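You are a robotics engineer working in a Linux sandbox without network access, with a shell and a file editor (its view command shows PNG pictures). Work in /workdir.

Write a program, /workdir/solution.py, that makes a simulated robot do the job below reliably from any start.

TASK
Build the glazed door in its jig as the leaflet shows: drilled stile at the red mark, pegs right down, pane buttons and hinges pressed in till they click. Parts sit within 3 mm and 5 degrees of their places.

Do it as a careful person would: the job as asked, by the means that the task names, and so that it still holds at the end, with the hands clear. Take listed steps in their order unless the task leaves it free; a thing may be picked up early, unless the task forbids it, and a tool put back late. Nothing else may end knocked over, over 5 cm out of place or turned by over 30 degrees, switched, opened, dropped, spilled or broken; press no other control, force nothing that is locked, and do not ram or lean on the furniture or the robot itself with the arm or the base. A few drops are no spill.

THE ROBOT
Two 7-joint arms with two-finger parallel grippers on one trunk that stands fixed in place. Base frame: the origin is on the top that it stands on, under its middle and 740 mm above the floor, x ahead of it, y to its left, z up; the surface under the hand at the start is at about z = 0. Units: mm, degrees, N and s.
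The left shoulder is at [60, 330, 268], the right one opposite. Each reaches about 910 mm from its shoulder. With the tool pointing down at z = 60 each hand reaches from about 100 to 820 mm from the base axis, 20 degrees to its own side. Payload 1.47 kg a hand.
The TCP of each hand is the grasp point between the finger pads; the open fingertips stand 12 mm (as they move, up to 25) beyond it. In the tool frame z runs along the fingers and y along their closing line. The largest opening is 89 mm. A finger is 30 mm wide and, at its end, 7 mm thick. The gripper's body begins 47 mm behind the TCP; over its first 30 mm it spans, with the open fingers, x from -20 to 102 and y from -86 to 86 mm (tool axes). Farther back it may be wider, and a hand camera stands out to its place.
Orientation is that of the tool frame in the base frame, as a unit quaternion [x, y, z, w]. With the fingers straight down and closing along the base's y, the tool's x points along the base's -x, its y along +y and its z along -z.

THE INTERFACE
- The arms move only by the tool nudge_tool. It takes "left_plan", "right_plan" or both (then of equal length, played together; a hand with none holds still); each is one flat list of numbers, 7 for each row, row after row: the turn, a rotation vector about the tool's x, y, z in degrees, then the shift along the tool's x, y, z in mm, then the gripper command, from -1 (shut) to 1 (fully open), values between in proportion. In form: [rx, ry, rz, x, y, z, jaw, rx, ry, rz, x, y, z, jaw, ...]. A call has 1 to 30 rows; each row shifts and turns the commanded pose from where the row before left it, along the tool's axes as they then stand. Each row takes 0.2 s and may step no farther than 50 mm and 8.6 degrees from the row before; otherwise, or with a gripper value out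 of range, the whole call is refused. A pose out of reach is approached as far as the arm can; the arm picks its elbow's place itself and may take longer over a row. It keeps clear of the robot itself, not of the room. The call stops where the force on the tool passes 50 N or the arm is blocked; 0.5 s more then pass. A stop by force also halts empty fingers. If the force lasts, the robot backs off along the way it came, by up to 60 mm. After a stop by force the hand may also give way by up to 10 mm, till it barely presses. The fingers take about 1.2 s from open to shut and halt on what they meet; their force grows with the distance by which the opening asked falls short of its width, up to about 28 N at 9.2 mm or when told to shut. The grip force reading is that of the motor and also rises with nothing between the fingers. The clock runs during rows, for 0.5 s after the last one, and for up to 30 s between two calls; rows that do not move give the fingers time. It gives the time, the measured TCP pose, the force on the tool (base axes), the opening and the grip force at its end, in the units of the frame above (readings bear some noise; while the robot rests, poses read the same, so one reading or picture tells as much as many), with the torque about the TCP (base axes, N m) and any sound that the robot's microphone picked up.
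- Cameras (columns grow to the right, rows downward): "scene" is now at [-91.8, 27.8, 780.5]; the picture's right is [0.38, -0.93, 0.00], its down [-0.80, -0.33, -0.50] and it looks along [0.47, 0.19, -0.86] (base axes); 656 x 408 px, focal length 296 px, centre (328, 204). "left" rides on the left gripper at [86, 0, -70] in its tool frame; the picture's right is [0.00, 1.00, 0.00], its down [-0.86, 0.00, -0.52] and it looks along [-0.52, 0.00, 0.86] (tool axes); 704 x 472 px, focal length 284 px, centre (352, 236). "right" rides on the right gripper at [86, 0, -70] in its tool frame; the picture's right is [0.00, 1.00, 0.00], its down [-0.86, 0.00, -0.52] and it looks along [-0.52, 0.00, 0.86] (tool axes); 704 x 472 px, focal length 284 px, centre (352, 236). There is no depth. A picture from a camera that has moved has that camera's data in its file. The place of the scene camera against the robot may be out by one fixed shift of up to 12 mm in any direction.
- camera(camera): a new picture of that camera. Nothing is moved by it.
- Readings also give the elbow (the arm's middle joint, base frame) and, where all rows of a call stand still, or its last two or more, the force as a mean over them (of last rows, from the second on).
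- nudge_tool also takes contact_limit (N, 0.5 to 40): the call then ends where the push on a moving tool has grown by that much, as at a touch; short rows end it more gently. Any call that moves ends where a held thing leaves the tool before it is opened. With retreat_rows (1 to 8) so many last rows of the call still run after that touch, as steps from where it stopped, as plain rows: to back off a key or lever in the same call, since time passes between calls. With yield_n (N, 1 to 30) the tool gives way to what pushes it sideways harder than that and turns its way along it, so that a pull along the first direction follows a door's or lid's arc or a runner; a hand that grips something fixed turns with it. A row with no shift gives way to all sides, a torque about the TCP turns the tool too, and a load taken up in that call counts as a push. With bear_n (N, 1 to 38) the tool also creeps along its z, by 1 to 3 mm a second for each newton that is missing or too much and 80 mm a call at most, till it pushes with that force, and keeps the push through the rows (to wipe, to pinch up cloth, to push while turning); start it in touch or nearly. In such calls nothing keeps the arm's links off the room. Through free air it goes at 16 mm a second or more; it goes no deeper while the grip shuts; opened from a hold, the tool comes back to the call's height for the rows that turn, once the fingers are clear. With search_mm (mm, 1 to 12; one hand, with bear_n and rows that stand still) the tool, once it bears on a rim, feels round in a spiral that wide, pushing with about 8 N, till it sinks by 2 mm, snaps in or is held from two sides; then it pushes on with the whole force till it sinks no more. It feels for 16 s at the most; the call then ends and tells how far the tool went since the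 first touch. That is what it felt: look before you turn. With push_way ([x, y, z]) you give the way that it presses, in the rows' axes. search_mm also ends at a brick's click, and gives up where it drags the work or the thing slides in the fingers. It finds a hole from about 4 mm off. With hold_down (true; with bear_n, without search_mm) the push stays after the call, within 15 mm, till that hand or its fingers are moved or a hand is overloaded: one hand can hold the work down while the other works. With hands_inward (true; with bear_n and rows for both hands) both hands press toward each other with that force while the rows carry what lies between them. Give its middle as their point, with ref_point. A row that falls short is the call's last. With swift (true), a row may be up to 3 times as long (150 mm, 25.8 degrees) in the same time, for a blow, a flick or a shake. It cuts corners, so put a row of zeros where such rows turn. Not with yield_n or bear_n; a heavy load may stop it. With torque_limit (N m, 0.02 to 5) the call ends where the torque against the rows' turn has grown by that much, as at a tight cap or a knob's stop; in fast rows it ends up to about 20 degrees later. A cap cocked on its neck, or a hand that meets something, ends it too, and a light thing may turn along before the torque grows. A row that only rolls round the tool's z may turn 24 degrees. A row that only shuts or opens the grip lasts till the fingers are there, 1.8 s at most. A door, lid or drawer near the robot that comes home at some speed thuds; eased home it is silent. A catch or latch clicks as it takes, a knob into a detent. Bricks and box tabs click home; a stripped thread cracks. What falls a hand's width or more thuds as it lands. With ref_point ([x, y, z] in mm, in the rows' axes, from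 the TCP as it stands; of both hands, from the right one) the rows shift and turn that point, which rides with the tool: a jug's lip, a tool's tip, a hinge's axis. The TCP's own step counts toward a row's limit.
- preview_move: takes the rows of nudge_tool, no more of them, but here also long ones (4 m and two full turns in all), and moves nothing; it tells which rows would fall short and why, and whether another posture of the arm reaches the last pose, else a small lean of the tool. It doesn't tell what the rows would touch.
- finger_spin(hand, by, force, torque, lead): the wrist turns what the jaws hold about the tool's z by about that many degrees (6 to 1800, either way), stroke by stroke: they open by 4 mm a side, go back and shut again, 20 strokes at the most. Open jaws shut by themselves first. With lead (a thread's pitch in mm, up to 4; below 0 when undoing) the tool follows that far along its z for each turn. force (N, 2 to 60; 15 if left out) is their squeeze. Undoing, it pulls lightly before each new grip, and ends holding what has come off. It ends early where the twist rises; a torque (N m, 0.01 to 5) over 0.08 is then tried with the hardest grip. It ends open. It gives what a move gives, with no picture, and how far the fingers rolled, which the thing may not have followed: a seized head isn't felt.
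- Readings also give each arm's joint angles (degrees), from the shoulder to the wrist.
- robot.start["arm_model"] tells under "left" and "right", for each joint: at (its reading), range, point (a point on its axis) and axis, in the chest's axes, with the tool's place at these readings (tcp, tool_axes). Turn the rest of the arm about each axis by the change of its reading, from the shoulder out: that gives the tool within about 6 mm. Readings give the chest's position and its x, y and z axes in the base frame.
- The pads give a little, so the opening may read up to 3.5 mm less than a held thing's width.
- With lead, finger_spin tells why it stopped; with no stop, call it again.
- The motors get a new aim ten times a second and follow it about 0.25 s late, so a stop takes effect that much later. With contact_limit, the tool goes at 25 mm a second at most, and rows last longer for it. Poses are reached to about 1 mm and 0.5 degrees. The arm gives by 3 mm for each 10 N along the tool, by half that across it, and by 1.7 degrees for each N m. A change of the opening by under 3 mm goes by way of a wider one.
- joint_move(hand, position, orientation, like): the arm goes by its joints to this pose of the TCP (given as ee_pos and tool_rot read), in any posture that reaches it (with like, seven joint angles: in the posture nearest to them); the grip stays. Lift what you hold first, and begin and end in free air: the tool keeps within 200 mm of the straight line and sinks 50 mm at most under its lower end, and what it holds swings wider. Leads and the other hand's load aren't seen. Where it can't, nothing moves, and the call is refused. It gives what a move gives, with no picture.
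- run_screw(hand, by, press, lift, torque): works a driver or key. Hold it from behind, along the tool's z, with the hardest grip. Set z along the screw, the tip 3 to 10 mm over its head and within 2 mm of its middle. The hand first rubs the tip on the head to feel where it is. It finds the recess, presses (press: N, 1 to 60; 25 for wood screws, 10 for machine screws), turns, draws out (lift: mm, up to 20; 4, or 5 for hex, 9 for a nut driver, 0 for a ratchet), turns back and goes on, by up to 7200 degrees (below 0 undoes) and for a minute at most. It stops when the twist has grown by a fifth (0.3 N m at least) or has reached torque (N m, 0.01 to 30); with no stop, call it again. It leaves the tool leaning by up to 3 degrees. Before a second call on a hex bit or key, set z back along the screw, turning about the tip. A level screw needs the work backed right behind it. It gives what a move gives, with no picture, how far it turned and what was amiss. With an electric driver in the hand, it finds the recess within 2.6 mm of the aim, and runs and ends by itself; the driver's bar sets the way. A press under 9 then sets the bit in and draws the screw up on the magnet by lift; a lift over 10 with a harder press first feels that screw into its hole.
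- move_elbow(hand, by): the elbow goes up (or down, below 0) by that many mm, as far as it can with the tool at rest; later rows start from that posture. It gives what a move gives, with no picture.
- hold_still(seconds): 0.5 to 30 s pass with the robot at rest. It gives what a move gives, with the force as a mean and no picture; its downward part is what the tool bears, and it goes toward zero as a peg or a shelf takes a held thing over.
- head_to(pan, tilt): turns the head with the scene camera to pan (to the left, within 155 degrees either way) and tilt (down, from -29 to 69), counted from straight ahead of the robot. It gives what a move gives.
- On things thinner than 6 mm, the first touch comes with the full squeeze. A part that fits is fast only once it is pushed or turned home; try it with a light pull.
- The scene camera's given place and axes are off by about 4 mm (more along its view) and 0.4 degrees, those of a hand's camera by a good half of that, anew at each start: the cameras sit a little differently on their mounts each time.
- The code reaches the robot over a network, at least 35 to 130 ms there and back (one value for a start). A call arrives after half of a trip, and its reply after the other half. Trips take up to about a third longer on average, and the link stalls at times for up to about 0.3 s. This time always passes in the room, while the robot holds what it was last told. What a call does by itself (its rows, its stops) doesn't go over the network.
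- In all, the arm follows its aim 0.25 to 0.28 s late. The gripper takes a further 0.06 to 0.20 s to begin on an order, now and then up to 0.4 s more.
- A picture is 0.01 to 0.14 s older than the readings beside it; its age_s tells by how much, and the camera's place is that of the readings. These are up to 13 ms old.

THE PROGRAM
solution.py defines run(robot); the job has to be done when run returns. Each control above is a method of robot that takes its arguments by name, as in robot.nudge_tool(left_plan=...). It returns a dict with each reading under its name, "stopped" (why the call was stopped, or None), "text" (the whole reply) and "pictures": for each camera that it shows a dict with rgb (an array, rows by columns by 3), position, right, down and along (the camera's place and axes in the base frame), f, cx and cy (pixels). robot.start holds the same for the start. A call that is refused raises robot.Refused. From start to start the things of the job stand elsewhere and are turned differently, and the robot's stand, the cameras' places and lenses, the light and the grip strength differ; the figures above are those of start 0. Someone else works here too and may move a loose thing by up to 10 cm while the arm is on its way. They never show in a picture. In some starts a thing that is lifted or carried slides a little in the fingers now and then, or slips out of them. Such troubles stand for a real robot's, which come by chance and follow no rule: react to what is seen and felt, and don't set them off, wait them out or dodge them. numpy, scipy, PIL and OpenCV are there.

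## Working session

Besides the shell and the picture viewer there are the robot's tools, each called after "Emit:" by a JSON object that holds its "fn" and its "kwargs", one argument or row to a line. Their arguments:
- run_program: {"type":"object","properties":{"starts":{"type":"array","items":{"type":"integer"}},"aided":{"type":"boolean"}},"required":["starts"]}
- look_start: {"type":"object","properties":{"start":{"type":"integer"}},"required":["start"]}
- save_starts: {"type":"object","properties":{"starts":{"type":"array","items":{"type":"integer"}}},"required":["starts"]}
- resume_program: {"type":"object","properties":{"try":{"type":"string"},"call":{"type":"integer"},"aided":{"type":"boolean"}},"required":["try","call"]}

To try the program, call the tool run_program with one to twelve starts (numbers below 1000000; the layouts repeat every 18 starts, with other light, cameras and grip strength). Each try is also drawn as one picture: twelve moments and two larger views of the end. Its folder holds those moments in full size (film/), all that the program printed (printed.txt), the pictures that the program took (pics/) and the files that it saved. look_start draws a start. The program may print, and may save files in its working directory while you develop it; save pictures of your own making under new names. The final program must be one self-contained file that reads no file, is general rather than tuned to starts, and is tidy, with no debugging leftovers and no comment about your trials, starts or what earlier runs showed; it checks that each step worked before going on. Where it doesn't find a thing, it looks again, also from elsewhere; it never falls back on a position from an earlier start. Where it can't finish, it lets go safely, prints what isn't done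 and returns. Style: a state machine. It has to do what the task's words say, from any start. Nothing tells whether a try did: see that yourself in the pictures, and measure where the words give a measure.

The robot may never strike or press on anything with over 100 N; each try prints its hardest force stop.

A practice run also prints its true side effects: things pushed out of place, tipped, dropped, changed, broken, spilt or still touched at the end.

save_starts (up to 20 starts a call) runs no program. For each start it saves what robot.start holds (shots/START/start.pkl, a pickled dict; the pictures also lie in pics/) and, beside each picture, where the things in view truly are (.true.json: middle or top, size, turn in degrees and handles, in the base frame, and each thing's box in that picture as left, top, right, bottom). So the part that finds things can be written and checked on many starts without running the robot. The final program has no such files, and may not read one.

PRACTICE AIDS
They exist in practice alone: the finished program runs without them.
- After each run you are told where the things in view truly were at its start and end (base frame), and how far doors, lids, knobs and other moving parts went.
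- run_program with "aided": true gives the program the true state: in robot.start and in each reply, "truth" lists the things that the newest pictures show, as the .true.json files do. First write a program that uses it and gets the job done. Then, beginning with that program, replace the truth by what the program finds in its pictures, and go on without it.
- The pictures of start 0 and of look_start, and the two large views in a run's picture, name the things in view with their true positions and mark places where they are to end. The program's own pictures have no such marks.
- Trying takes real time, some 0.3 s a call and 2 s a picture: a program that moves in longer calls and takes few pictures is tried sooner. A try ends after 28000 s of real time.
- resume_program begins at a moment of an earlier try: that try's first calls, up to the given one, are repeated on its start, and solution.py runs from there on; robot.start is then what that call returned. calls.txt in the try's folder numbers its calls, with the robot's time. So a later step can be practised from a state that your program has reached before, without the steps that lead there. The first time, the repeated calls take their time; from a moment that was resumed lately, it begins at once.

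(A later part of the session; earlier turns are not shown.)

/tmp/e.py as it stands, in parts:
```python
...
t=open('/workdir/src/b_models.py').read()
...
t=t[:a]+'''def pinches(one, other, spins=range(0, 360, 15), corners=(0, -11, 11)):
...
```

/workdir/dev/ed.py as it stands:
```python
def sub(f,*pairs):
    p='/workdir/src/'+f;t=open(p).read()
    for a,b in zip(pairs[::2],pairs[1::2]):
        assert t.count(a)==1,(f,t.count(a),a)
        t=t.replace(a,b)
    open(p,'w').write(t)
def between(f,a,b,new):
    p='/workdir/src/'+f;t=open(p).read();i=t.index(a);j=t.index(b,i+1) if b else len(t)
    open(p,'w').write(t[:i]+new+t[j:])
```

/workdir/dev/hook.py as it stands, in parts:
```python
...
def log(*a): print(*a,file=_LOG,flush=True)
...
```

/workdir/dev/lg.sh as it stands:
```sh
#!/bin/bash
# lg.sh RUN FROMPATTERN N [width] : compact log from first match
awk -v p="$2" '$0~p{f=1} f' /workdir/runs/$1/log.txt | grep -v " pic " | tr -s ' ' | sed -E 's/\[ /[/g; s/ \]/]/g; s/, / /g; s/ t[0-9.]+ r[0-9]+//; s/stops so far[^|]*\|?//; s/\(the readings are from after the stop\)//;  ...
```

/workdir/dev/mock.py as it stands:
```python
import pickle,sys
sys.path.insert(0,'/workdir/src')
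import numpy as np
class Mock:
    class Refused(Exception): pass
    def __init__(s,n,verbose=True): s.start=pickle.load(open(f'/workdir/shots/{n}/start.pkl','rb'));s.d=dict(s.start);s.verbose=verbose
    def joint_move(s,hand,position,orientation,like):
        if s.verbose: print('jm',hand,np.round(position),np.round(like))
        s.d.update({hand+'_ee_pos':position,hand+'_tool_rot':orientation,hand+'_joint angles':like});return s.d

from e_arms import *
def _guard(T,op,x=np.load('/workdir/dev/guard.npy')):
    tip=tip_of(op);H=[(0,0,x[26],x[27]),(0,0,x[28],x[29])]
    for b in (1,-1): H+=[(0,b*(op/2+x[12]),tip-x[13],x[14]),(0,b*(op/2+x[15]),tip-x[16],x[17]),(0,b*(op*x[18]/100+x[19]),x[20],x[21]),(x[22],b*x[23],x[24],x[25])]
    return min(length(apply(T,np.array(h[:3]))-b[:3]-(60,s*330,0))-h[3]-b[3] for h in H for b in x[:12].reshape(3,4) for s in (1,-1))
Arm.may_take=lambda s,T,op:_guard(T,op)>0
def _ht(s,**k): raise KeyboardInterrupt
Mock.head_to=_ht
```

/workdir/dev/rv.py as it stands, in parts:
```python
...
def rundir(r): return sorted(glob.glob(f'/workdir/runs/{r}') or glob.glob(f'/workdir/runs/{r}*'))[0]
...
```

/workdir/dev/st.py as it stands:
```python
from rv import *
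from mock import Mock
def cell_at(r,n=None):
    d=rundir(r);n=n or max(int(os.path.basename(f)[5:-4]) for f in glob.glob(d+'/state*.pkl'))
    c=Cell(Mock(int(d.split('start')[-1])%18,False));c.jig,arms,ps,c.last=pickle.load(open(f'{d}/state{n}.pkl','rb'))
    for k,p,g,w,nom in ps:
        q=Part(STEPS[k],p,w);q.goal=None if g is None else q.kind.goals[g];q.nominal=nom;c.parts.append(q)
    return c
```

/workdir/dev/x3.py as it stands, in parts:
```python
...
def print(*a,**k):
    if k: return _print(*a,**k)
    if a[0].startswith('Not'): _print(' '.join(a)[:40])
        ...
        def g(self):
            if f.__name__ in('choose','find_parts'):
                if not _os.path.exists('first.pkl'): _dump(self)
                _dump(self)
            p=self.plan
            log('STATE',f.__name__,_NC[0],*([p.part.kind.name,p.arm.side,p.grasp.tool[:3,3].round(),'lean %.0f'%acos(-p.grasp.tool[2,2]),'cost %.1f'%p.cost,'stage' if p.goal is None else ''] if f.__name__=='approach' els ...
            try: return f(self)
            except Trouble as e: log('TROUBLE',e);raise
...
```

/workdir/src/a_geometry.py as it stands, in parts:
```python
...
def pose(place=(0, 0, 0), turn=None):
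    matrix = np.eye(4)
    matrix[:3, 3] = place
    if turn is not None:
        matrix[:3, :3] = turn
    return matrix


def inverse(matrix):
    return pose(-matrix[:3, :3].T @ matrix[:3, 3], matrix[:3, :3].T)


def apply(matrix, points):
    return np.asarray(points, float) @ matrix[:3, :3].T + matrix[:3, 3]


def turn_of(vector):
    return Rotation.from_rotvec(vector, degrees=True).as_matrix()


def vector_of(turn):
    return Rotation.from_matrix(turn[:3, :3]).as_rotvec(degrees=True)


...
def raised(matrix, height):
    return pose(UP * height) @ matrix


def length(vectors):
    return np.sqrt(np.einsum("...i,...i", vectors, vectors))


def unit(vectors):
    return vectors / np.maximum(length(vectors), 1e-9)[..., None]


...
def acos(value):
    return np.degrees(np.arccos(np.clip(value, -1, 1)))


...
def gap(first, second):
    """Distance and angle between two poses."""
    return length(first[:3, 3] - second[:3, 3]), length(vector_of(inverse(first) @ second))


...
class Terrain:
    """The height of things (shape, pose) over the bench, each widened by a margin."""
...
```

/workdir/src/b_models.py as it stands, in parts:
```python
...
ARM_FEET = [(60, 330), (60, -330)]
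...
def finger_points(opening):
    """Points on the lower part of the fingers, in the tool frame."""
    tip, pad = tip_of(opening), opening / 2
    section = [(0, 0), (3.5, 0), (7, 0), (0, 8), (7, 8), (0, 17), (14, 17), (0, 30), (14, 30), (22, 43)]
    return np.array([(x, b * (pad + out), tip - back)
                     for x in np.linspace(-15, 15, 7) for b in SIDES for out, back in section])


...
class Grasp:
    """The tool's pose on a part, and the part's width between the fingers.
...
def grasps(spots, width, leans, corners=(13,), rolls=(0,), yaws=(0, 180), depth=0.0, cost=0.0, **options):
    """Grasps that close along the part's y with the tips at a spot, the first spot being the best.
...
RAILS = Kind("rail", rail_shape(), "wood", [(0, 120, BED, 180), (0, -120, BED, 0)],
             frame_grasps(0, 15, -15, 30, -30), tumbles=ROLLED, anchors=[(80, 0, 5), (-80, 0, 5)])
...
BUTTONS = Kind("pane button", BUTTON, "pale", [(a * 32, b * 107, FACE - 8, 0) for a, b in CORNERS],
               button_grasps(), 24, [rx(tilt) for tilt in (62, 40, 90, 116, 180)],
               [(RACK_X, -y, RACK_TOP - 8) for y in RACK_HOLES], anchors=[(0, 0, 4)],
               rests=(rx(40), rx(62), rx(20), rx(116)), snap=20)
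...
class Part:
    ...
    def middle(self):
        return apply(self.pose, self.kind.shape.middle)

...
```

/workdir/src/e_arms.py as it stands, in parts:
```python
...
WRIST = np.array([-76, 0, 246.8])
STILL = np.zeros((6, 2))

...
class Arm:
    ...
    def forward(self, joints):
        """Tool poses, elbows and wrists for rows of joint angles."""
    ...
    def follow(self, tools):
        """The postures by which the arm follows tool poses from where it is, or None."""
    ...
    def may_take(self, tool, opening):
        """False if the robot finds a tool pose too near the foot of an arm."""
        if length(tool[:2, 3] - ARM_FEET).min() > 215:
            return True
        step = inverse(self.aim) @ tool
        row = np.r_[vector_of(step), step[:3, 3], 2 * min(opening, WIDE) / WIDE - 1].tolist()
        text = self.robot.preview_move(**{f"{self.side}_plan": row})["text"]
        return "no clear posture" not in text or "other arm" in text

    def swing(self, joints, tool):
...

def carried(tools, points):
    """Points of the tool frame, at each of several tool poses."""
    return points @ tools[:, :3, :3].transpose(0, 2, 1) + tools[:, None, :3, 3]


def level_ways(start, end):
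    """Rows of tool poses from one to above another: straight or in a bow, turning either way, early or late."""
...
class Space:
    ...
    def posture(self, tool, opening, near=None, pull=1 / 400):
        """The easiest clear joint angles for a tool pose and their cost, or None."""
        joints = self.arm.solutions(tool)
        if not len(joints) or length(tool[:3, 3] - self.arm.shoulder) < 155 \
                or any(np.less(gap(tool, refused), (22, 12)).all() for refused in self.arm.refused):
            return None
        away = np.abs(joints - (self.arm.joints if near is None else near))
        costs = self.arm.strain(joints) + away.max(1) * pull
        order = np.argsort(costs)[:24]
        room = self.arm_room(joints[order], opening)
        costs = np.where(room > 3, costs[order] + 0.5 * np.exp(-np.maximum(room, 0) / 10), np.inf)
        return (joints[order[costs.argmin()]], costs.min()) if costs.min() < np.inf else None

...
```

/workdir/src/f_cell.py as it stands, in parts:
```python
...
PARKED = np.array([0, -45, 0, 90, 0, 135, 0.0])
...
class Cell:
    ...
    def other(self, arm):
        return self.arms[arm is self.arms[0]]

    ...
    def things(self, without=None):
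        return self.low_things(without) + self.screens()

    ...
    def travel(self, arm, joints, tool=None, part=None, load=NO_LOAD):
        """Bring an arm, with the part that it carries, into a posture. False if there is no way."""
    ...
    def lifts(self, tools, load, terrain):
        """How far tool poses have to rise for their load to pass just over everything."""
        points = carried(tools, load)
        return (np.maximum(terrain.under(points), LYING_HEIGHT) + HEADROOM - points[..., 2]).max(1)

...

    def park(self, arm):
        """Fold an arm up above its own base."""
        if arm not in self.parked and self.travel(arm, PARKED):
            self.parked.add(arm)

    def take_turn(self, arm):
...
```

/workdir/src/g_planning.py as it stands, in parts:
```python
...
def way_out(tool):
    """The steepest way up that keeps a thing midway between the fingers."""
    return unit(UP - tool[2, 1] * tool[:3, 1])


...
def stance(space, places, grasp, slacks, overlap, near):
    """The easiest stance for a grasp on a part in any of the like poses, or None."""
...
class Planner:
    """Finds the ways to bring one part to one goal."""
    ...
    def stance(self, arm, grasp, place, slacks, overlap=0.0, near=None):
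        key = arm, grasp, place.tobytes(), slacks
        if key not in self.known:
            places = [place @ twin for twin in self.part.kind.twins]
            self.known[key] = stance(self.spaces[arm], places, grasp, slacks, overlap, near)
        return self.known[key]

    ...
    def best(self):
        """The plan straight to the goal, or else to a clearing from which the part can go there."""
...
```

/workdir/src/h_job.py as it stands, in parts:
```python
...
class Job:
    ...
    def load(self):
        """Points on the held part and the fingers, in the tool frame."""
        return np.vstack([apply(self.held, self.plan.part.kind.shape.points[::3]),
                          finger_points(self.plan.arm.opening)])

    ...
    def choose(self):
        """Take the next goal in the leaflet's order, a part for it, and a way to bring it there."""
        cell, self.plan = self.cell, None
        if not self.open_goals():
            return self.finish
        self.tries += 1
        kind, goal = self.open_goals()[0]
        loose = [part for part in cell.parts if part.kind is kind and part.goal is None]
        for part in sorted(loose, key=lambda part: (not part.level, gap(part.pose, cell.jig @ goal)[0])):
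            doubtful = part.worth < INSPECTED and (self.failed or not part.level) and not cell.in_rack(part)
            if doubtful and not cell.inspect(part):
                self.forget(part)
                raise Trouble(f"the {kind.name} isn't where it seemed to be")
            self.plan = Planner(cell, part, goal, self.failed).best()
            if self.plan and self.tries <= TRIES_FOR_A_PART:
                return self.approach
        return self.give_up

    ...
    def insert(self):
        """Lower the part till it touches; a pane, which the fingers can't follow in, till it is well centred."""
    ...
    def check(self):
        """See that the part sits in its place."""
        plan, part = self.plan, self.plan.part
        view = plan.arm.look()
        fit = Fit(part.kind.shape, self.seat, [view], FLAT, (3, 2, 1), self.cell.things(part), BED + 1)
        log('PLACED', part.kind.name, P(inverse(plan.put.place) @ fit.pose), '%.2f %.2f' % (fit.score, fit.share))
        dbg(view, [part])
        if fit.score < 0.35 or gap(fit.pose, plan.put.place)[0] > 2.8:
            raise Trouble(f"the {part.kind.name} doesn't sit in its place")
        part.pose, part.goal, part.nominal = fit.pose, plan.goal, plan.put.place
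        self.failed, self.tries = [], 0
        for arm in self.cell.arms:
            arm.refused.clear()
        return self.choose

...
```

```bash
cd /workdir; grep XX runs/024*/log.txt | tr -s ' ' | cut -c1-220
```

```text
XX 72 [26. -0. 23.] no way -8
XX 72 [41. -0. 23.] lean 0 margins -6 -6 short 14.9 : the arm would meet the robot's body; short by 14.0 mm and 0.0 degrees; no clear posture reaches the last pos | None
XX 72 [31. 0. 25.] no way -6
XX 72 [25. 0. 27.] lean 28 margins 2 0 short 6.2 : the arm would meet the robot's body; short by 5.0 mm and 0.0 degrees; no clear posture reaches the last pose | None
XX 72 [35. 0. 26.] lean 16 margins 2 2 short 2.1 | None
XX 72 [40. 0. 27.] lean 28 margins 14 14 short 0.4 | None
XX 60 [26. -0. 23.] no way -8
XX 60 [41. -0. 23.] lean 0 margins -6 -6 short 10.6 : the arm would meet the robot's body; short by 10.0 mm and 0.0 degrees; no clear posture reaches the last pos | None
XX 60 [31. 0. 25.] lean 8 margins -6 -6 short 10.4 : the arm would meet the robot's body; short by 12.0 mm and 0.0 degrees; no clear posture reaches the last pos | None
XX 60 [25. 0. 27.] lean 28 margins 2 2 short 4.2 | None
XX 60 [35. 0. 26.] lean 16 margins 2 2 short 1.2 | None
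XX 60 [40. 0. 27.] lean 28 margins 16 16 short -0.2 | None
```

```bash
cd /workdir/dev && python3 - <<'EOF'
from ed import *
sub('e_arms.py','''        if length(tool[:2, 3] - ARM_FEET).min() > 215:
            return True
        step = inverse(self.aim) @ tool
''','''        way = way_to_foot(tool[:3, 3])
        if length(way) > NEAR_FOOT:
            return True
        step = inverse(self.aim) @ pose(4 * unit(way)) @ tool
''','''        text = self.robot.preview_move(**{f"{self.side}_plan": row})["text"]
        return "no clear posture" not in text or "other arm" in text
''','''        return "no clear posture" not in self.robot.preview_move(**{f"{self.side}_plan": row})["text"]
''','''def carried(tools, points):''','''def way_to_foot(point):
    """The level way from a point to the nearer arm's foot."""
    return min((np.r_[foot - point[:2], 0] for foot in ARM_FEET), key=length)


def carried(tools, points):''','STILL = np','NEAR_FOOT = 215.0\nSTILL = np','(22, 12)','(12, 10)')
sub('h_job.py','''            self.plan = Planner(cell, part, goal, self.failed).best()
''','''            if length(way_to_foot(part.middle)) < NEAR_FOOT:
                cell.park(*cell.arms)
            self.plan = Planner(cell, part, goal, self.failed).best()
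''','''        for arm in self.cell.arms:
            self.cell.park(arm)
''','''        self.cell.park(*self.cell.arms)
''')
sub('f_cell.py','''    def park(self, arm):
        """Fold an arm up above its own base."""
        if arm not in self.parked and self.travel(arm, PARKED):
            self.parked.add(arm)
''','''    def park(self, *arms):
        """Fold arms up above their own feet."""
        for arm in arms:
            if arm not in self.parked and self.travel(arm, PARKED):
                self.parked.add(arm)
''')
EOF
cd ..; n=$(grep -n "no way to carry" runs/023_start54/log.txt | head -1 | cut -d: -f1); tail -n +$((n-24)) runs/023_start54/log.txt > runs/tmp/log.txt; dev/lg.sh tmp "STATE approach" 120 170 | grep -v "prev \|host\|find_parts\|look_again" | head -44
```

```text
STATE approach 550 pane button right [-7. 0. 36.] lean 0 cost 4.2 
 #551 joint l [152.4 330.5 562.7] F [-1.0 -0.7 -0.7] w 19.6 [-1 -45 0 90 0 135 0] 
 #552 nudge r [153.4 -329.9 562.2] F [-0.3 -0.2 0.2] w 30.9 
 #553 joint r [546.9 119.3 400.3] F [0.3 -0.3 0.1] w 30.9 [31 5 12 108 62 16 -29] 
 #554 joint r [454.8 3.1 95.0] F [0.3 0.0 0.0] w 30.9 [48 31 17 118 99 -45 -50] 
sight [0.2 -0.1 0.2] r[0.7 0. -0.8] 2.11
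 #556 nudge r [455.2 4.3 57.9] F [0.3 0.2 0.1] w 30.9 
STATE pick 556
sight [0. 0. 0.] r[-0.3 -0. 0.4] 2.08
 #558 nudge r [455.8 4.0 33.9] F [0.6 0.0 0.3] w 30.4 {'contact_limit': 5} stopped in row 5 (right hand): the force on the tool changed by as much as was asked; the comma
 #559 nudge r [455.5 3.8 34.1] F [-0.7 -0.2 -1.5] w 13.0 
 #560 nudge r [455.9 4.7 68.8] F [-0.1 -0.2 -0.5] w 13.0 
STATE carry 560
held [-0.2 0. 0.8] r[0. 0. 0.] 0.34 0.38
NOGLIDE
 #562 nudge r [455.7 4.8 98.7] F [-1.0 -1.2 -0.3] w 13.0 
 REFUSED joint_move  right [330. 298. 130.] [61. 32. 5. 100. 35. 22. 15.]
 REFUSED joint_move  right [387. 282. 130.] [54. 33. 13. 104. 51. 3. -3.]
 REFUSED joint_move  right [442. 220. 130.] [50. 32. 16. 109. 63. -13. -15.]
 REFUSED joint_move  right [387. 282. 280.] [66. 19. -5. 101. 32. 22. 21.]
TROUBLE no way to carry the pane button
STATE recover 562
 #563 nudge r [456.0 4.9 101.3] F [0.0 -0.2 -0.5] w 13.0 
STATE carry 567
held [0. -0. 0.] r[0. 0. 0.] 0.39 0.40
 predicted [34. 23. 40. 153. -1. -29. -23.] 19 -27.0
 #569 nudge r [159.4 141.7 63.3] F [0.9 0.2 -0.2] w 13.0 [34 22 40 154 0 -29 -23] 
STATE line_up 569
held [-0. -0. 0.2] r[0. 0. 0.] 0.48 0.49
 #571 nudge r [160.1 140.7 41.5] F [0.5 -0.1 -0.1] w 13.0 
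STATE insert 571
held [0. -0.1 0.2] r[0. 0. 0.] 0.45 0.45
 #573 nudge r [159.8 141.3 34.4] F [0.9 -0.2 -0.2] w 13.0 {'contact_limit': 3} stopped in row 6 (right hand): the force on the tool changed by as much as was asked; the c
short [-0.21 -0.49 -0.22]
STATE let_go 573
 #574 nudge r [159.4 142.1 34.0] F [0.3 0.2 -0.6] w 19.7 
 #575 nudge r [158.1 142.8 96.8] F [0.7 0.2 0.9] w 19.7 
 #576 joint r [180.8 153.9 130.1] F [-0.1 0.5 0.7] w 19.7 [30 4 46 141 15 13 2] 
 #577 joint r [154.7 153.3 123.0] F [-0.5 0.6 -0.7] w 19.7 [72 14 3 117 14 53 66] 
 #579 joint r [159.6 148.3 123.0] F [0.4 -0.8 0.9] w 19.7 [71 19 8 108 -3 64 1] 
INSPECT pane button [160. 153. 10.] 3.00 -> ([160.4 154.2 9.0] 'tilt 37 0.56 1.06')
STATE choose 580
STATE approach 594 pane button right [6. 0. 43.] lean 15 cost 2.8 
 #595 nudge r [159.6 148.2 122.9] F [-0.2 0.4 -0.2] w 30.9 
```

```bash
cd /workdir; cat runs/023_*/log.txt | grep REFUSED | sed 's/\[.*//; s/ left\| right//' | sort | uniq -c; grep -c NOGLIDE runs/023_*/log.txt | cut -d: -f2 | tr '\n' ' '; for d in runs/023_*; do grep -A3 NOGLIDE $d/log.txt | grep -v " pic \|nudge\|^--" | awk '{printf "%s ", ($1=="NOGLIDE"?"|":($1=="REFUSED"?"R":"ok"))}'; done; echo; n=$(grep -n "was stopped" runs/023_start57/log.txt | head -1 | cut -d: -f1); tail -n +$((n-24)) runs/023_start57/log.txt > runs/tmp/log.txt; dev/lg.sh tmp "STATE approach" 420 150 | grep -v "prev \|host\|find_parts\|look_again\|held\|sight" | head -44
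```

```text
     82   REFUSED joint_move it found no way there; nothing moved 
4 1 0 18 1 0 0 0 0 0 0 0 | R R | R ok | R R | ok ok | ok R | ok R | R R | R R | R R | R R | R R | R R | R R | R R | R R | R R | ok ok | ok R | ok R | R R | R R | R R | R ok | ok R 
STATE approach 77 plain stile left [7. 3. 31.] lean 15 cost 2.4 
 #78 joint r [153.4 -329.8 562.9] F [-1.5 1.1 0.3] w 53.3 [0 -45 0 90 0 135 0] 
 #79 nudge l [153.8 330.0 562.0] F [0.3 -0.3 0.5] w 63.8 
 #80 joint l [285.6 350.7 92.9] F [0.2 0.0 0.3] w 63.8 [-5 -23 2 162 -1 56 -5] 
 #82 nudge l [284.5 350.1 55.0] F [-0.5 -0.3 0.6] w 63.8 
STATE pick 82
 #84 nudge l [284.2 350.9 30.0] F [-0.4 0.2 -0.1] w 63.8 {'contact_limit': 5} 
 #85 nudge l [284.2 350.9 30.1] F [0.4 0.3 0.4] w 46.0 
 #86 nudge l [284.1 350.3 57.6] F [0.1 0.1 -1.4] w 46.0 
STATE carry 86
 predicted [23. -21. 47. 167. 58. 24. 107.] 18 8.0
STATE recover 88
 #89 nudge l [200.6 51.4 64.6] F [-0.3 -0.6 -0.5] w 52.9 
 #90 nudge l [200.6 51.9 105.2] F [0.6 0.4 0.3] w 52.9 
 #91 joint l [251.5 88.3 252.9] F [-0.1 0.1 0.5] w 52.9 [40 -31 2 141 13 74 68] 
 #93 joint l [238.7 14.6 252.3] F [0.0 0.3 -1.1] w 52.9 [54 -12 5 124 3 80 8] 
INSPECT plain stile [201. 59. 43.] 2.29 -> ([218.7 123.2 26.0] 'tilt 13 0.85 1.29')
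STATE choose 94
STATE approach 94 plain stile right [15. 3. 29.] lean 0 cost 2.0 
 #95 joint l [153.4 330.3 562.8] F [-0.1 0.4 -0.5] w 52.9 [0 -45 0 90 0 135 0] 
 #96 nudge r [154.0 -329.9 562.9] F [0.3 -0.1 -0.2] w 64.4 
 #97 joint r [377.1 -122.3 399.7] F [-0.6 -1.1 0.5] w 64.4 [41 -17 -2 106 -8 92 9] 
 #98 joint r [196.5 114.7 105.5] F [-0.8 0.8 0.6] w 64.4 [78 10 -1 126 -18 46 19] 
 #100 nudge r [204.9 110.9 68.9] F [0.7 -0.7 -0.3] w 64.4 
STATE pick 100
 #102 nudge r [209.8 109.5 44.9] F [0.4 0.2 0.0] w 64.4 {'contact_limit': 5} 
 #103 nudge r [209.7 109.5 45.1] F [0.5 0.0 -0.1] w 46.3 
 #104 nudge r [209.9 110.0 67.9] F [0.5 -0.1 -0.5] w 46.3 
STATE carry 104
 predicted [67. 4. 2. 143. 0. 33. -21.] 8 0.0
 #106 nudge r [202.3 44.4 64.4] F [1.1 0.2 -1.2] w 46.3 
STATE line_up 106
 #108 nudge r [202.8 43.6 60.5] F [-0.3 1.2 -1.3] w 46.3 
STATE insert 108
 #110 nudge r [203.1 44.1 40.4] F [-0.3 1.2 -0.4] w 46.3 {'contact_limit': 3} stopped in row 11 (right hand): the force on the tool changed by as much
short [0.41 0.43 0.2]
proud 0.9
STATE let_go 111
 #112 nudge r [203.1 44.0 40.4] F [-0.5 -0.9 0.6] w 53.6 
 #113 nudge r [202.9 44.3 102.3] F [0.3 -0.6 0.6] w 53.6 
STATE check 113
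PLACED plain stile [-0.2 0.3 0.] r[0. 0. -0.3] 0.90 0.75
STATE choose 114
STATE approach 131 rail left [7. 3. 31.] lean 15 cost 2.2 
```

```bash
cd /workdir; dev/lg.sh 023_start57 "STATE approach 131" 1420 130 | grep -v "prev \|host\|find_parts\|look_again\|held\|sight\|STATE [lirp]\|short\|choose" | head -34; echo ...; dev/lg.sh 023_start57 "STATE approach 131" 2420 130 | grep "STATE approach\|INSPECT\|PLACED" | head -27 | tail -12
```

```text
STATE approach 131 rail left [7. 3. 31.] lean 15 cost 2.2 
 #132 joint r [333.5 -42.6 280.1] F [0.7 0.3 -0.2] w 53.0 [41 -16 5 125 2 71 -16] 
 #133 joint r [153.7 -330.1 562.1] F [-0.3 0.2 0.7] w 53.5 [0 -45 0 90 0 135 0] 
 #134 nudge l [153.2 330.0 562.6] F [0.2 -0.1 -0.2] w 64.1 
 #135 joint l [233.5 422.3 93.2] F [-0.1 0.3 0.0] w 64.1 [-26 -32 4 169 -4 58 -20] 
 #137 nudge l [233.9 421.4 55.7] F [-0.4 -0.2 -0.7] w 64.1 
 #139 nudge l [233.7 421.6 30.7] F [-0.2 0.9 -0.6] w 64.1 {'contact_limit': 5} 
 #140 nudge l [233.6 421.6 30.7] F [-0.5 0.4 0.2] w 45.9 
 #141 nudge l [233.4 421.4 57.4] F [0.0 0.5 0.3] w 45.9 
STATE carry 141
 predicted [2. -15. 29. 158. 19. 49. 16.] 15 12.0
 #143 nudge l [272.7 178.1 69.9] F [-0.1 0.5 -0.5] w 45.9 [4 -15 28 158 19 49 16] 
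 #145 nudge l [273.5 178.3 66.8] F [-0.1 -0.1 -0.4] w 45.9 
 #147 nudge l [272.7 177.4 43.5] F [0.7 -0.6 -0.1] w 45.9 [3 -9 29 159 18 42 16] {'contact_limit': 3} stopped in row 13 (left hand
proud 0.8
 #149 nudge l [272.7 177.4 43.7] F [0.4 0.1 0.2] w 53.2 
 #150 nudge l [272.9 176.6 106.1] F [0.5 0.4 0.3] w 53.2 
STATE check 150
PLACED rail [-0.1 -0.2 0.] r[0. 0. -0.1] 0.87 0.80
STATE approach 199 rail left [0. 3. 29.] lean 0 cost 3.3 
 #200 nudge l [272.9 176.5 105.9] F [0.1 -0.3 0.5] w 64.5 
 #201 joint l [469.9 318.9 129.4] F [-0.1 0.1 0.2] w 64.5 [1 -12 1 155 111 16 -51] 
 #202 joint l [62.1 490.3 90.3] F [0.3 -0.5 -0.2] w 64.5 [-1 -54 -60 167 127 -61 -17] 
 #204 nudge l [62.5 490.5 53.1] F [0.7 -0.6 -0.4] w 64.5 
 #206 nudge l [61.9 490.6 28.2] F [-0.2 0.2 -0.9] w 64.5 {'contact_limit': 5} 
 #207 nudge l [62.0 490.5 28.1] F [-0.1 -0.2 0.5] w 45.8 
 #208 nudge l [61.5 489.7 54.7] F [-0.4 0.5 -2.0] w 45.8 
STATE carry 208
NOGLIDE
 #210 nudge l [61.8 490.4 85.2] F [0.2 0.4 -0.7] w 45.8 
 #211 joint l [382.0 603.8 189.9] F [0.7 0.1 -1.4] w 45.8 [32 -36 -56 161 66 -33 23] 
 REFUSED joint_move  left [544. 175. 400.] [20. -22. -5. 129. 21. 33. 57.]
 REFUSED joint_move  left [476. 57. 280.] [44. -15. -13. 135. 13. 31. 57.]
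 REFUSED joint_move  left [550. 354. 280.] [30. -23. -29. 152. 32. -3. 48.]
...
PLACED long bar [1. -0.9 0.] r[0. 0. -0.1] 0.88 0.94
STATE approach 479 short bar right [32. -0. 28.] lean 0 cost 1.1 
PLACED short bar [0.6 0.6 0.] r[0. 0. 0.] 0.84 0.94
STATE approach 499 pane left [-0. 0. 23.] lean 0 cost 1.4 
PLACED pane [0.2 0.4 0.] r[0. 0. 0.5] 0.82 0.69
STATE approach 531 pane left [-0. 0. 23.] lean 0 cost 0.9 
PLACED pane [-0.1 -0.6 0.] r[0. 0. -0.1] 0.86 0.86
STATE approach 639 pane left [51. 0. 25.] lean 8 cost 4.1 
PLACED pane [0.6 -0.3 0.] r[0. 0. -0.] 0.77 1.00
STATE approach 663 pane left [0. -0. 23.] lean 0 cost 1.6 
PLACED pane [0.8 -0.2 0.] r[0. 0. -0.2] 0.94 0.59
STATE approach 687 pane button left [-0. 0. 36.] lean 0 cost 0.9 
```

```bash
cd /workdir; dev/lg.sh 023_start57 "#211 joint" 1420 110 | grep -v "prev \|host\|find_parts\|look_again\|held\|sight\|STATE [lirpc]\|short\|choose" | sed 's/F \[[^]]*\]//' | head -16;echo ...;  dev/lg.sh 023_start57 "#211 joint" 1420 110 | grep -v "prev \|host\|find_parts\|look_again\|held\|sight\|STATE [lirpc]\|short\|choose\|REFUSED\|NOGL" | sed 's/F \[[^]]*\]//' | awk '/PLACED/{exit} {print}' | tail -14; grep -n "REFUSED" runs/023_start57/log.txt | tail -20 | head -5 | sed 's/it found no way there; nothing moved//' | tr -s ' ' | cut -c1-120
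```

```text
...
498: REFUSED joint_move left [420. 306. 190.] [ 36. -47. -52. 165. -3. 25. -78.]
1374: REFUSED joint_move left [306. -36. 123.] [ 33. 2. 18. 165. -11. -32. 3.]
1669: REFUSED joint_move right [ 475. -375. 130.] [ -5. -9. -2. 149. -2. 27. 39.]
1670: REFUSED joint_move right [ 506. -356. 130.] [ 9. -6. -14. 154. -8. 5. 21.]
1671: REFUSED joint_move right [ 506. -356. 190.] [ -3. -16. 0. 151. 0. 18. 15.]
```

```bash
cd /workdir; dev/lg.sh 023_start57 "STATE carry 208" 1420 110 | grep -v "prev \|host\|find_parts\|look_again\|held\|sight\|STATE [lirpc]\|short\|choose" | sed 's/F \[[^]]*\]//' > /tmp/a; sed -n 7,20p /tmp/a; echo ...; awk '/PLACED/{exit} {print}' /tmp/a | grep -v "REFUSED\|NOGL" | sed -n '22,40p'; tail -n +1660 runs/023_start57/log.txt > runs/tmp/log.txt; dev/lg.sh tmp "STATE" 60 110 | sed 's/F \[[^]]*\]//'| grep -v "prev \|host\|find_parts\|look_again\|held\|sight\|STATE [lirpc]\|short\|choose" | head -8
```

```text
 REFUSED joint_move  left [550. 354. 400.] [9. -29. -12. 140. 16. 19. 66.]
TROUBLE no way to carry the rail
 #212 nudge l [381.8 604.0 192.5]  w 45.8 
NOGLIDE
 #217 nudge l [381.8 603.3 222.7]  w 45.8 
 REFUSED joint_move  left [360. 364. 90.] [-4. -19. -2. 161. -1. 37. -6.]
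 REFUSED joint_move  left [466. 395. 190.] [5. -25. -17. 159. 26. 16. -0.]
 REFUSED joint_move  left [474. 513. 280.] [1. -31. -20. 157. 46. 0. 15.]
 REFUSED joint_move  left [466. 395. 280.] [-1. -34. -12. 151. 14. 34. 12.]
TROUBLE no way to carry the rail
 #218 nudge l [381.9 603.2 225.5]  w 45.8 
NOGLIDE
 #223 nudge l [382.0 603.5 256.0]  w 45.8 
 REFUSED joint_move  left [363. 402. 90.] [-8. -17. -6. 159. -2. 37. -57.]
...
TROUBLE no way to carry the rail
 #249 nudge l [380.7 603.0 258.5]  w 45.8 
 #254 nudge l [380.8 601.7 288.7]  w 45.8 
TROUBLE no way to carry the rail
 #255 nudge l [380.3 602.2 292.2]  w 45.8 
 #260 nudge l [380.9 602.6 322.1]  w 45.8 
TROUBLE no way to carry the rail
 #261 nudge l [380.8 602.5 324.5]  w 45.8 
 #266 nudge l [380.9 602.4 355.1]  w 45.8 
 #267 joint l [483.0 548.8 399.5]  w 45.8 [38 -46 -40 148 65 -33 14] 
TROUBLE no way to carry the rail
 #268 nudge l [482.8 549.1 402.8]  w 45.8 
 #273 nudge l [483.7 549.1 433.1]  w 45.8 
TROUBLE no way to carry the rail
 #274 nudge l [483.7 549.2 436.2]  w 45.8 
 #279 nudge l [482.9 548.3 465.6]  w 45.8 
 #280 joint l [195.8 397.7 89.9]  w 45.8 [47 -38 -51 166 140 -49 -13] 
 #282 nudge l [197.4 397.7 33.6]  w 45.8 
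 #284 nudge l [198.1 397.5 30.1]  w 45.8 {'contact_limit': 3} stopped in row 5 (left hand): t
NOGLIDE
 #963 nudge r [378.7 -167.5 90.1]  w 23.7 
 #964 joint r [379.5 -167.3 129.9]  w 23.7 [-6 12 -9 164 -80 -56 6] 
 REFUSED joint_move  right [475. -375. 130.] [-5. -9. -2. 149. -2. 27. 39.]
 REFUSED joint_move  right [506. -356. 130.] [9. -6. -14. 154. -8. 5. 21.]
 REFUSED joint_move  right [506. -356. 190.] [-3. -16. 0. 151. 0. 18. 15.]
 REFUSED joint_move  right [436. -330. 185.] [0. -15. 0. 140. 0. 55. 63.]
TROUBLE no way to carry the pane button
```

```bash
cd /workdir/dev; cat > t_ref.py <<'EOF'
from st import *
import re
c=cell_at('023_start57');A={'l':c.arms[0],'r':c.arms[1]}
num=lambda s:np.array([float(x) for x in re.findall(r'-?\d+\.?\d*',s)])
rows=[]
for f in sorted(glob.glob('/workdir/runs/02[0-35-9]_*/log.txt')):
    q={'l':None,'r':None};hold=False
    for l in open(f):
        if l.startswith('STATE'): hold=l.split()[1] in('carry',) ;continue
        b=re.findall(r'\[([^\]]*)\]',l);w=l.split()
        if len(w)>2 and w[1] in('joint','nudge'):
            s=w[2];js=[num(x) for x in b if len(num(x))==7]
            if w[1]=='joint' and q[s] is not None: rows.append((1,hold,s,q[s],js[0]))
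            if js: q[s]=js[0]
            elif q[s] is not None:
                A[s].joints=q[s];T=A[s].forward(q[s])[0][0];p=num(b[0])
                r=A[s].follow([pose(T[:3,3]+k/4*(p-T[:3,3]),T[:3,:3]) for k in range(1,5)]) if length(T[:3,3]-p)<120 else None
                q[s]=None if r is None else r[-1]
        elif 'REFUSED joint' in l:
            s='l' if ' left' in l else 'r'
            if q[s] is not None: rows.append((0,hold,s,q[s],num(b[1])))
out=[]
for ok,hold,s,a,b in rows:
    js=np.linspace(a,b,30);T=A[s].forward(js)[0];p=T[:,:3,3]
    z=T[:,:3,2];zi=unit(np.linspace(z[0],z[-1],30))
    out.append((ok,hold,acos((z*zi).sum(1)).max(),length(p-np.linspace(p[0],p[-1],30)).max(),min(p[0,2],p[-1,2])-p[:,2].min(),a[5],b[5],a[4],b[4],a[3],b[3],np.abs(a-b).max(),length(p[0]-p[-1])))
o=np.array(out,float);pickle.dump((rows,o),open('/tmp/ref.pkl','wb'))
for h in (0,1):
    for ok in (0,1):
        m=o[(o[:,0]==ok)&(o[:,1]==h)];print('hold',h,'ok',ok,len(m),'tiltdev pct',np.percentile(m[:,2],[0,10,50,90,100]).round(),'flip',((m[:,5]<0)|(m[:,6]<0)).sum())
np.set_printoptions(precision=0)
print(o[(o[:,0]==1)&(o[:,1]==1)][:,2:].round().astype(int)[:22])
print(o[(o[:,0]==0)&(o[:,1]==1)][::5,2:].round().astype(int))
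EOF
OMP_NUM_THREADS=1 python3 t_ref.py
```

```text
Traceback (most recent call last):
  File "/workdir/dev/t_ref.py", line 30, in <module>
    m=o[(o[:,0]==ok)&(o[:,1]==h)];print('hold',h,'ok',ok,len(m),'tiltdev pct',np.percentile(m[:,2],[0,10,50,90,100]).round(),'flip',((m[:,5]<0)|(m[:,6]<0)).sum())
         ~^^^^^
IndexError: too many indices for array: array is 1-dimensional, but 2 were indexed
```

```bash
cd /workdir/dev; grep " joint " ../runs/023_start57/log.txt | head -2; sed -i "s/w=l.split()/w=[x for x in l.split() if not re.match(r'^[tr][0-9.]+\$',x)]/" t_ref.py; OMP_NUM_THREADS=1 python3 t_ref.py 2>&1 | tail -45
```

```text
  #3 t4.1 r5 joint r [152.9, -329.6, 562.2] F [-0.3, -0.5, 0.3] w 89.1 [  0 -45   0  90   0 135   0]  
  #4 t10.1 r9 joint l [258.9, 8.8, 171.8] F [0.1, -0.9, 0.2] w 89.1 [ 58  -6   7 133 -12  64 135]  
hold 0 ok 0 16 tiltdev pct [ 0.  0.  2. 26. 36.] flip 5
hold 0 ok 1 2377 tiltdev pct [ 0.  0.  2.  6. 38.] flip 38
hold 1 ok 0 72 tiltdev pct [ 1.  8. 19. 34. 41.] flip 72
hold 1 ok 1 21 tiltdev pct [ 0.  0.  2.  9. 14.] flip 15
[[   0    0    0   41   42    7    7  140  138    2    5]
 [   2   12    0  -24  -18   62   16  132  136   46   91]
 [   2   17    1   17   56   -2  -19  120   95   65  160]
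 [   2   20    0    8  -12    5  -29  117  132   34  199]
 [   1    7    0  -12  -27  -29  -48  132  143   19   88]
 [   7   38    0  -27  -41  -48 -128  143  158   80  274]
 [  14   86    0  -60  -33  126   66  167  161   60  356]
 [   4   22    0  -47  -35  112   67  136  161   45  129]
 [   6   30    0  -53  -33  114   65  130  148   49  127]
 [   3   78    0  -29  -49   97  140  131  166   43  500]
 [   0    2    0   41   24   -8   -6  111  128   19   39]
 [   0    1    0   24    8   -6   -5  128  140   16   26]
 [   1   10    5    8  -32   -5  -12  140  165   40   77]
 [   0    1    0  -58  -56  -71  -80  164  164   14   38]
 [  10   52    0  -55  -23 -108  -36  150  151   72  219]
 [   1    7    0  -23    3  -36  -25  151  142   26   89]
 [   3   23    2    3   59  -25  -14  142  122   56   97]
 [   2    9    0  -59  -49  -45  -65  157  157   32  104]
 [   6   45    0  -49   -3  -65  -39  157  136   46  366]
 [   4   20    0   -3   30  -39  -15  136  123   33  161]
 [   9   39    0   30   82  -15   10  123   96   52  241]]
[[  20   85    0  -46   22  101   35  116  100   68  323]
 [   9   56    0  -12  -35  -29 -111  132  143   82  214]
 [  30  143    0  -31   37   85   -1  155  161   86  275]
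 [  11   51    0  -35    3   99   50  148  153   49  165]
 [  14   66    0  -41   -1  107   52  142  146   55  158]
 [  27  134    0  -35   37   67   -2  161  161   72  233]
 [  10   50    0  -36   -1   97   51  149  155   47  196]
 [  20   94    0  -42   13  105   36  143  148   69  194]
 [  19   87    0  -48    4  110   47  137  149   63  208]
 [  27  143    0  -33   40   65   -1  148  169   73  399]
 [   1   18   11   24  -32   -6  -11  128  165   56  100]
 [  24  103    2  -54   30  -89  -16  161  143   84  291]
 [  29  123    2  -53   36  -96  -13  158  134   89  312]
 [  28  127    0  -54   41 -103  -20  155  120   95  306]
 [  21  110   17  -49   30  -65  -15  157  123   79  485]]
```

```bash
cd /workdir/dev; cat > /tmp/t.py <<'EOF'
import sys;sys.path.insert(0,'/workdir/dev')
from st import *
c=cell_at('023_start57');A={'l':c.arms[0],'r':c.arms[1]}
rows,o=pickle.load(open('/tmp/ref.pkl','rb'));F=[]
for ok,hold,s,a,b in rows:
    if not hold: continue
    T=A[s].forward(np.linspace(a,b,30))[0];g=T[:,2,:3]
    F.append((ok,acos((g*unit(np.linspace(g[0],g[-1],30))).sum(1)).max(),np.minimum(acos(g@g[0]),acos(g@g[-1])).max(),acos(g@g[0]).max()-acos(g[0]@g[-1]),acos(g@g[0]).max(),(acos(g@g[0])+acos(g@g[-1])).max()-acos(g[0]@g[-1])))
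F=np.array(F)
for k in range(1,6): print(k,'ok',np.sort(F[F[:,0]==1,k])[-5:].round(1),'ref',np.sort(F[F[:,0]==0,k])[:10].round(1))
EOF
OMP_NUM_THREADS=1 python3 /tmp/t.py
```

```text
1 ok [5.  7.2 7.7 9.4 9.5] ref [3.7 4.1 5.6 5.7 5.8 6.3 6.4 6.7 7.1 7.3]
2 ok [20.4 21.7 23.9 25.4 37. ] ref [ 6.   7.7  8.   8.8  9.   9.3  9.9 12.2 13.6 14. ]
3 ok [0.  0.  0.  0.7 1.7] ref [0. 0. 0. 0. 0. 0. 0. 0. 0. 0.]
4 ok [36.4 44.3 48.1 51.2 74. ] ref [ 7.9  8.8 12.5 13.6 14.7 16.8 19.  20.1 21.2 21.5]
5 ok [2.2 2.5 4.5 4.7 5.4] ref [0.4 0.5 0.8 0.9 1.5 1.7 1.7 2.2 2.3 2.4]
```

```bash
cd /workdir/dev; cat > /tmp/t.py <<'EOF'
import sys;sys.path.insert(0,'/workdir/dev')
from st import *
c=cell_at('023_start57');A={'l':c.arms[0],'r':c.arms[1]}
rows,o=pickle.load(open('/tmp/ref.pkl','rb'));F=[]
for ok,hold,s,a,b in rows:
    if not hold: continue
    T=A[s].forward(np.linspace(a,b,30))[0];z=T[:,:3,2];t=acos(-z[:,2]);v=vector_of(T[-1]@inverse(T[0]))
    sl=max(gap(pose(turn=turn_of(v*k/29)@T[0,:3,:3]),pose(turn=T[k,:3,:3]))[1] for k in range(30))
    F.append((ok,sl,t.max()-max(t[0],t[-1]),t.max(),acos(z@z[0]).max()-acos(z[0]@z[-1]),np.minimum(acos(z@z[0]),acos(z@z[-1])).max()))
F=np.array(F)
for k in range(1,6): print(k,'ok',np.sort(F[F[:,0]==1,k])[-5:].round(1),'ref',np.sort(F[F[:,0]==0,k])[:10].round(1))
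EOF
OMP_NUM_THREADS=1 python3 /tmp/t.py
```

```text
1 ok [ 4.6  5.4  7.4 10.  11. ] ref [0.7 1.  1.8 3.4 3.7 4.8 4.8 5.3 5.5 5.7]
2 ok [0.  0.7 1.2 1.5 5.3] ref [0. 0. 0. 0. 0. 0. 0. 0. 0. 0.]
3 ok [59.4 60.3 61.1 73.4 73.4] ref [44.7 45.  45.  45.1 45.4 49.  49.3 51.8 54.1 54.7]
4 ok [0.  0.  0.  0.8 2.8] ref [-0.  0.  0.  0.  0.  0.  0.  0.  0.  0.]
5 ok [21.7 25.7 25.7 27.6 37.1] ref [ 8.8  9.2 10.7 11.  11.9 13.  13.1 13.3 13.6 13.8]
```

```bash
cd /workdir/dev; cat > /tmp/t.py <<'EOF'
import sys;sys.path.insert(0,'/workdir/dev')
from st import *
c=cell_at('023_start57');A={'l':c.arms[0],'r':c.arms[1]}
rows,o=pickle.load(open('/tmp/ref.pkl','rb'));F=[]
for (ok,hold,s,a,b),oo in zip(rows,o):
    if not hold: continue
    T=A[s].forward(np.linspace(a,b,30))[0];z=T[:,:3,2];t=acos(-z[:,2]);g=T[:,2,:3]
    F.append((ok,oo[2],f'{ok} {s} {a.round().astype(int).tolist()} {b.round().astype(int).tolist()} tilt {t[0]:.0f} {t.max():.0f} {t[-1]:.0f} dg {acos(g[0]@g[-1]):.0f} {acos(g@g[0]).max():.0f} z {T[0,2,3]:.0f} {T[-1,2,3]:.0f}'.replace(',','')))
for f in sorted([f for f in F if f[0]],key=lambda f:-f[1])[:8]+sorted([f for f in F if not f[0]],key=lambda f:f[1])[:12]: print(f[2])
EOF
OMP_NUM_THREADS=1 python3 /tmp/t.py; grep -n -B2 -A3 "refused" ../runs/023_start54/calls.txt | head -12 | cut -c1-250
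```

```text
1 l [-1 -53 -61 167 126 -60 -17] [32 -36 -56 161 66 -33 23] tilt 0 48 48 dg 48 48 z 85 190
1 r [-6 -13 -8 150 -108 -55 54] [20 0 -23 151 -36 -23 -14] tilt 55 60 49 dg 29 29 z 262 191
1 r [-7 7 17 123 -15 30 9] [-24 30 4 96 10 82 22] tilt 22 30 30 dg 51 51 z 190 108
1 l [42 14 -3 143 -48 -27 3] [-14 -9 18 158 -128 -41 51] tilt 45 46 28 dg 21 21 z 129 116
1 r [18 6 18 157 -65 -49 18] [-2 12 20 136 -39 -3 18] tilt 59 59 36 dg 25 25 z 187 136
1 l [38 -46 -42 130 114 -53 -27] [38 -46 -40 148 65 -33 14] tilt 49 73 73 dg 25 25 z 355 401
1 r [-2 12 20 136 -39 -3 18] [-7 7 17 123 -15 30 9] tilt 36 36 22 dg 14 14 z 136 190
1 l [34 -44 -43 136 112 -47 -23] [34 -39 -57 161 67 -35 21] tilt 48 50 49 dg 1 3 z 321 193
0 l [47 11 5 128 -6 24 38] [33 2 18 165 -11 -32 3] tilt 17 45 45 dg 31 31 z 125 122
0 l [29 -42 -45 149 97 -36 -7] [34 -37 -47 158 49 -22 -27] tilt 49 60 60 dg 48 48 z 255 276
0 r [48 31 18 116 101 -46 -52] [50 32 16 109 63 -13 -15] tilt 41 45 45 dg 33 33 z 99 131
0 l [31 -43 -33 141 80 -27 2] [32 -47 -39 150 38 4 -33] tilt 73 76 71 dg 59 59 z 433 402
0 l [28 -39 -48 156 84 -33 7] [5 -34 -25 159 51 -4 21] tilt 49 58 55 dg 12 12 z 223 280
0 l [35 -46 -43 137 110 -48 -23] [18 -38 -27 145 79 -17 -36] tilt 49 70 70 dg 44 44 z 322 399
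0 l [26 -36 -46 155 85 -31 8] [1 -31 -20 157 46 0 15] tilt 48 57 53 dg 20 20 z 223 283
0 r [20 0 -23 151 -36 -23 -14] [8 15 -5 122 -14 59 -33] tilt 49 49 20 dg 66 66 z 191 86
0 l [32 -36 -56 161 66 -33 23] [30 -23 -29 152 32 -3 48] tilt 48 56 51 dg 6 8 z 190 277
0 l [31 -43 -33 141 80 -27 2] [39 -50 -51 160 16 11 -57] tilt 73 75 58 dg 83 83 z 433 284
0 l [48 19 6 132 -29 -12 -3] [3 -5 18 143 -111 -35 54] tilt 40 49 40 dg 3 9 z 125 188
0 l [34 -44 -43 136 112 -47 -23] [4 -32 -20 146 67 -11 21] tilt 48 69 68 dg 20 21 z 321 391
```

```bash
cd /workdir/dev; cat > t_gl.py <<'EOF'
from st import *
def case(r,n,side,q,kind,near):
    c=cell_at(r,n);arm=c.arms[side];c.other(arm).joints=PARKED
    p=min((p for p in c.parts if p.kind is kind and p.goal is None),key=lambda p:length(p.middle[:2]-near))
    arm.joints=np.array(q,float);T=arm.forward(arm.joints)[0][0];tool=pose(-62*way_out(T))@T
    held=inverse(tool)@p.pose;arm.opening=20
    arm.aim=raised(tool,28);arm.joints=arm.follow([raised(tool,45),arm.aim])[-1]
    filled=[id(x.goal) for x in c.parts];goal=next(g for g in kind.goals if id(g) not in filled)
    load=np.vstack([apply(held,kind.shape.points[::3]),finger_points(20)]);ter=Terrain(c.things(p),12)
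    g=Grasp(inverse(held),kind.grasps[0].width);put=Planner(c,p,goal,[]).stance(arm,g,c.jig@goal,(7,),3,np.array(q,float))
    return c,arm,p,held,load,ter,put,g
CASES=[('023_start54',533,1,[48,31,17,118,99,-45,-50],BUTTONS,(467,40)),('023_start57',151,0,[-1,-54,-60,167,127,-61,-17],RAILS,(62,490))]
if __name__=='__main__':
  for r,n,*a in CASES:
    n=max(k for k in (int(os.path.basename(f)[5:-4]) for f in glob.glob(rundir(r)+'/state*.pkl')) if k<=n+17)
    c,arm,p,held,load,ter,put,g=case(r,n,*a);print(r,n,arm.joints.round(),put.joints.round(),arm.limits.round().tolist())
    for tools in list(level_ways(arm.aim,put.tool))[::4]:
        k=next((k for k in range(1,len(tools)+1) if arm.follow(tools[:k]) is None),None)
        print(len(tools),k,k and k>1 and arm.follow(tools[:k-1])[-1].round(),c.lifts(tools,load,ter).max().round())
EOF
OMP_NUM_THREADS=1 python3 t_gl.py
```

```text
023_start54 546 [ 50.  35.  15. 120.  93. -44. -42.] [67. 29. -1. 96.  1. 53. 48.] [[-175.0, -116.0, -175.0, -3.0, -175.0, -95.0, -175.0], [175.0, 118.0, 175.0, 181.0, 175.0, 178.0, 175.0]]
16 15 [  49.   68.   46.   50.  130.  -72. -109.] 14.0
19 18 [  48.   68.   47.   51.  135.  -74. -113.] 25.0
19 17 [  52.   71.   44.   43.  126.  -73. -108.] 27.0
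26 11 [  45.   69.   35.   47.  119.  -63. -104.] 30.0
38 38 [  56.   74.   45.   36.  136.  -78. -116.] 28.0
38 11 [ 50.  72.  25.  45. 109. -61. -89.] 113.0
67 16 [ 51.  70.  21.  50. 139. -90. -34.] 25.0
110 12 [ 50.  72.  21.  46. 128. -85. -53.] 19.0
110 73 [ 49.  62.  21.  62. 172. -81.  30.] 27.0
67 26 [ 45.  43.  18.  97. 170. -68.  13.] 28.0
110 10 [ 50.  75.  22.  39. 123. -83. -64.] 112.0
023_start57 151 [  2. -49. -68. 169. 120. -53. -13.] [ 59.   6.   1. 132.   0.  42.  60.] [[-175.0, -116.0, -175.0, -3.0, -175.0, -95.0, -175.0], [175.0, 118.0, 175.0, 181.0, 175.0, 178.0, 175.0]]
33 4 [  4. -52. -60. 176. 123. -54. -15.] 311.0
53 8 [ 19. -52. -56. 178. 126. -53. -21.] 265.0
53 5 [ -1. -52. -59. 176. 124. -53.  -9.] 311.0
38 4 [ -4. -56. -60. 177. 122. -57. -20.] 311.0
53 46 [169. -61. -99. 120. 112. -69. -78.] 21.0
53 4 [ -7. -54. -61. 176. 121. -56. -15.] 311.0
33 12 [ 15. -20. -13. 169. 171. -30.  65.] 311.0
54 6 [ -6. -48. -53. 177. 129. -49.  11.] 311.0
54 23 [ 69.  -5. -62. 153. 171. -30.  11.] 302.0
47 13 [ 58.  -6. -77. 151. 168. -30.  32.] 302.0
54 5 [-14. -54. -57. 178. 124. -55.  -3.] 311.0
```

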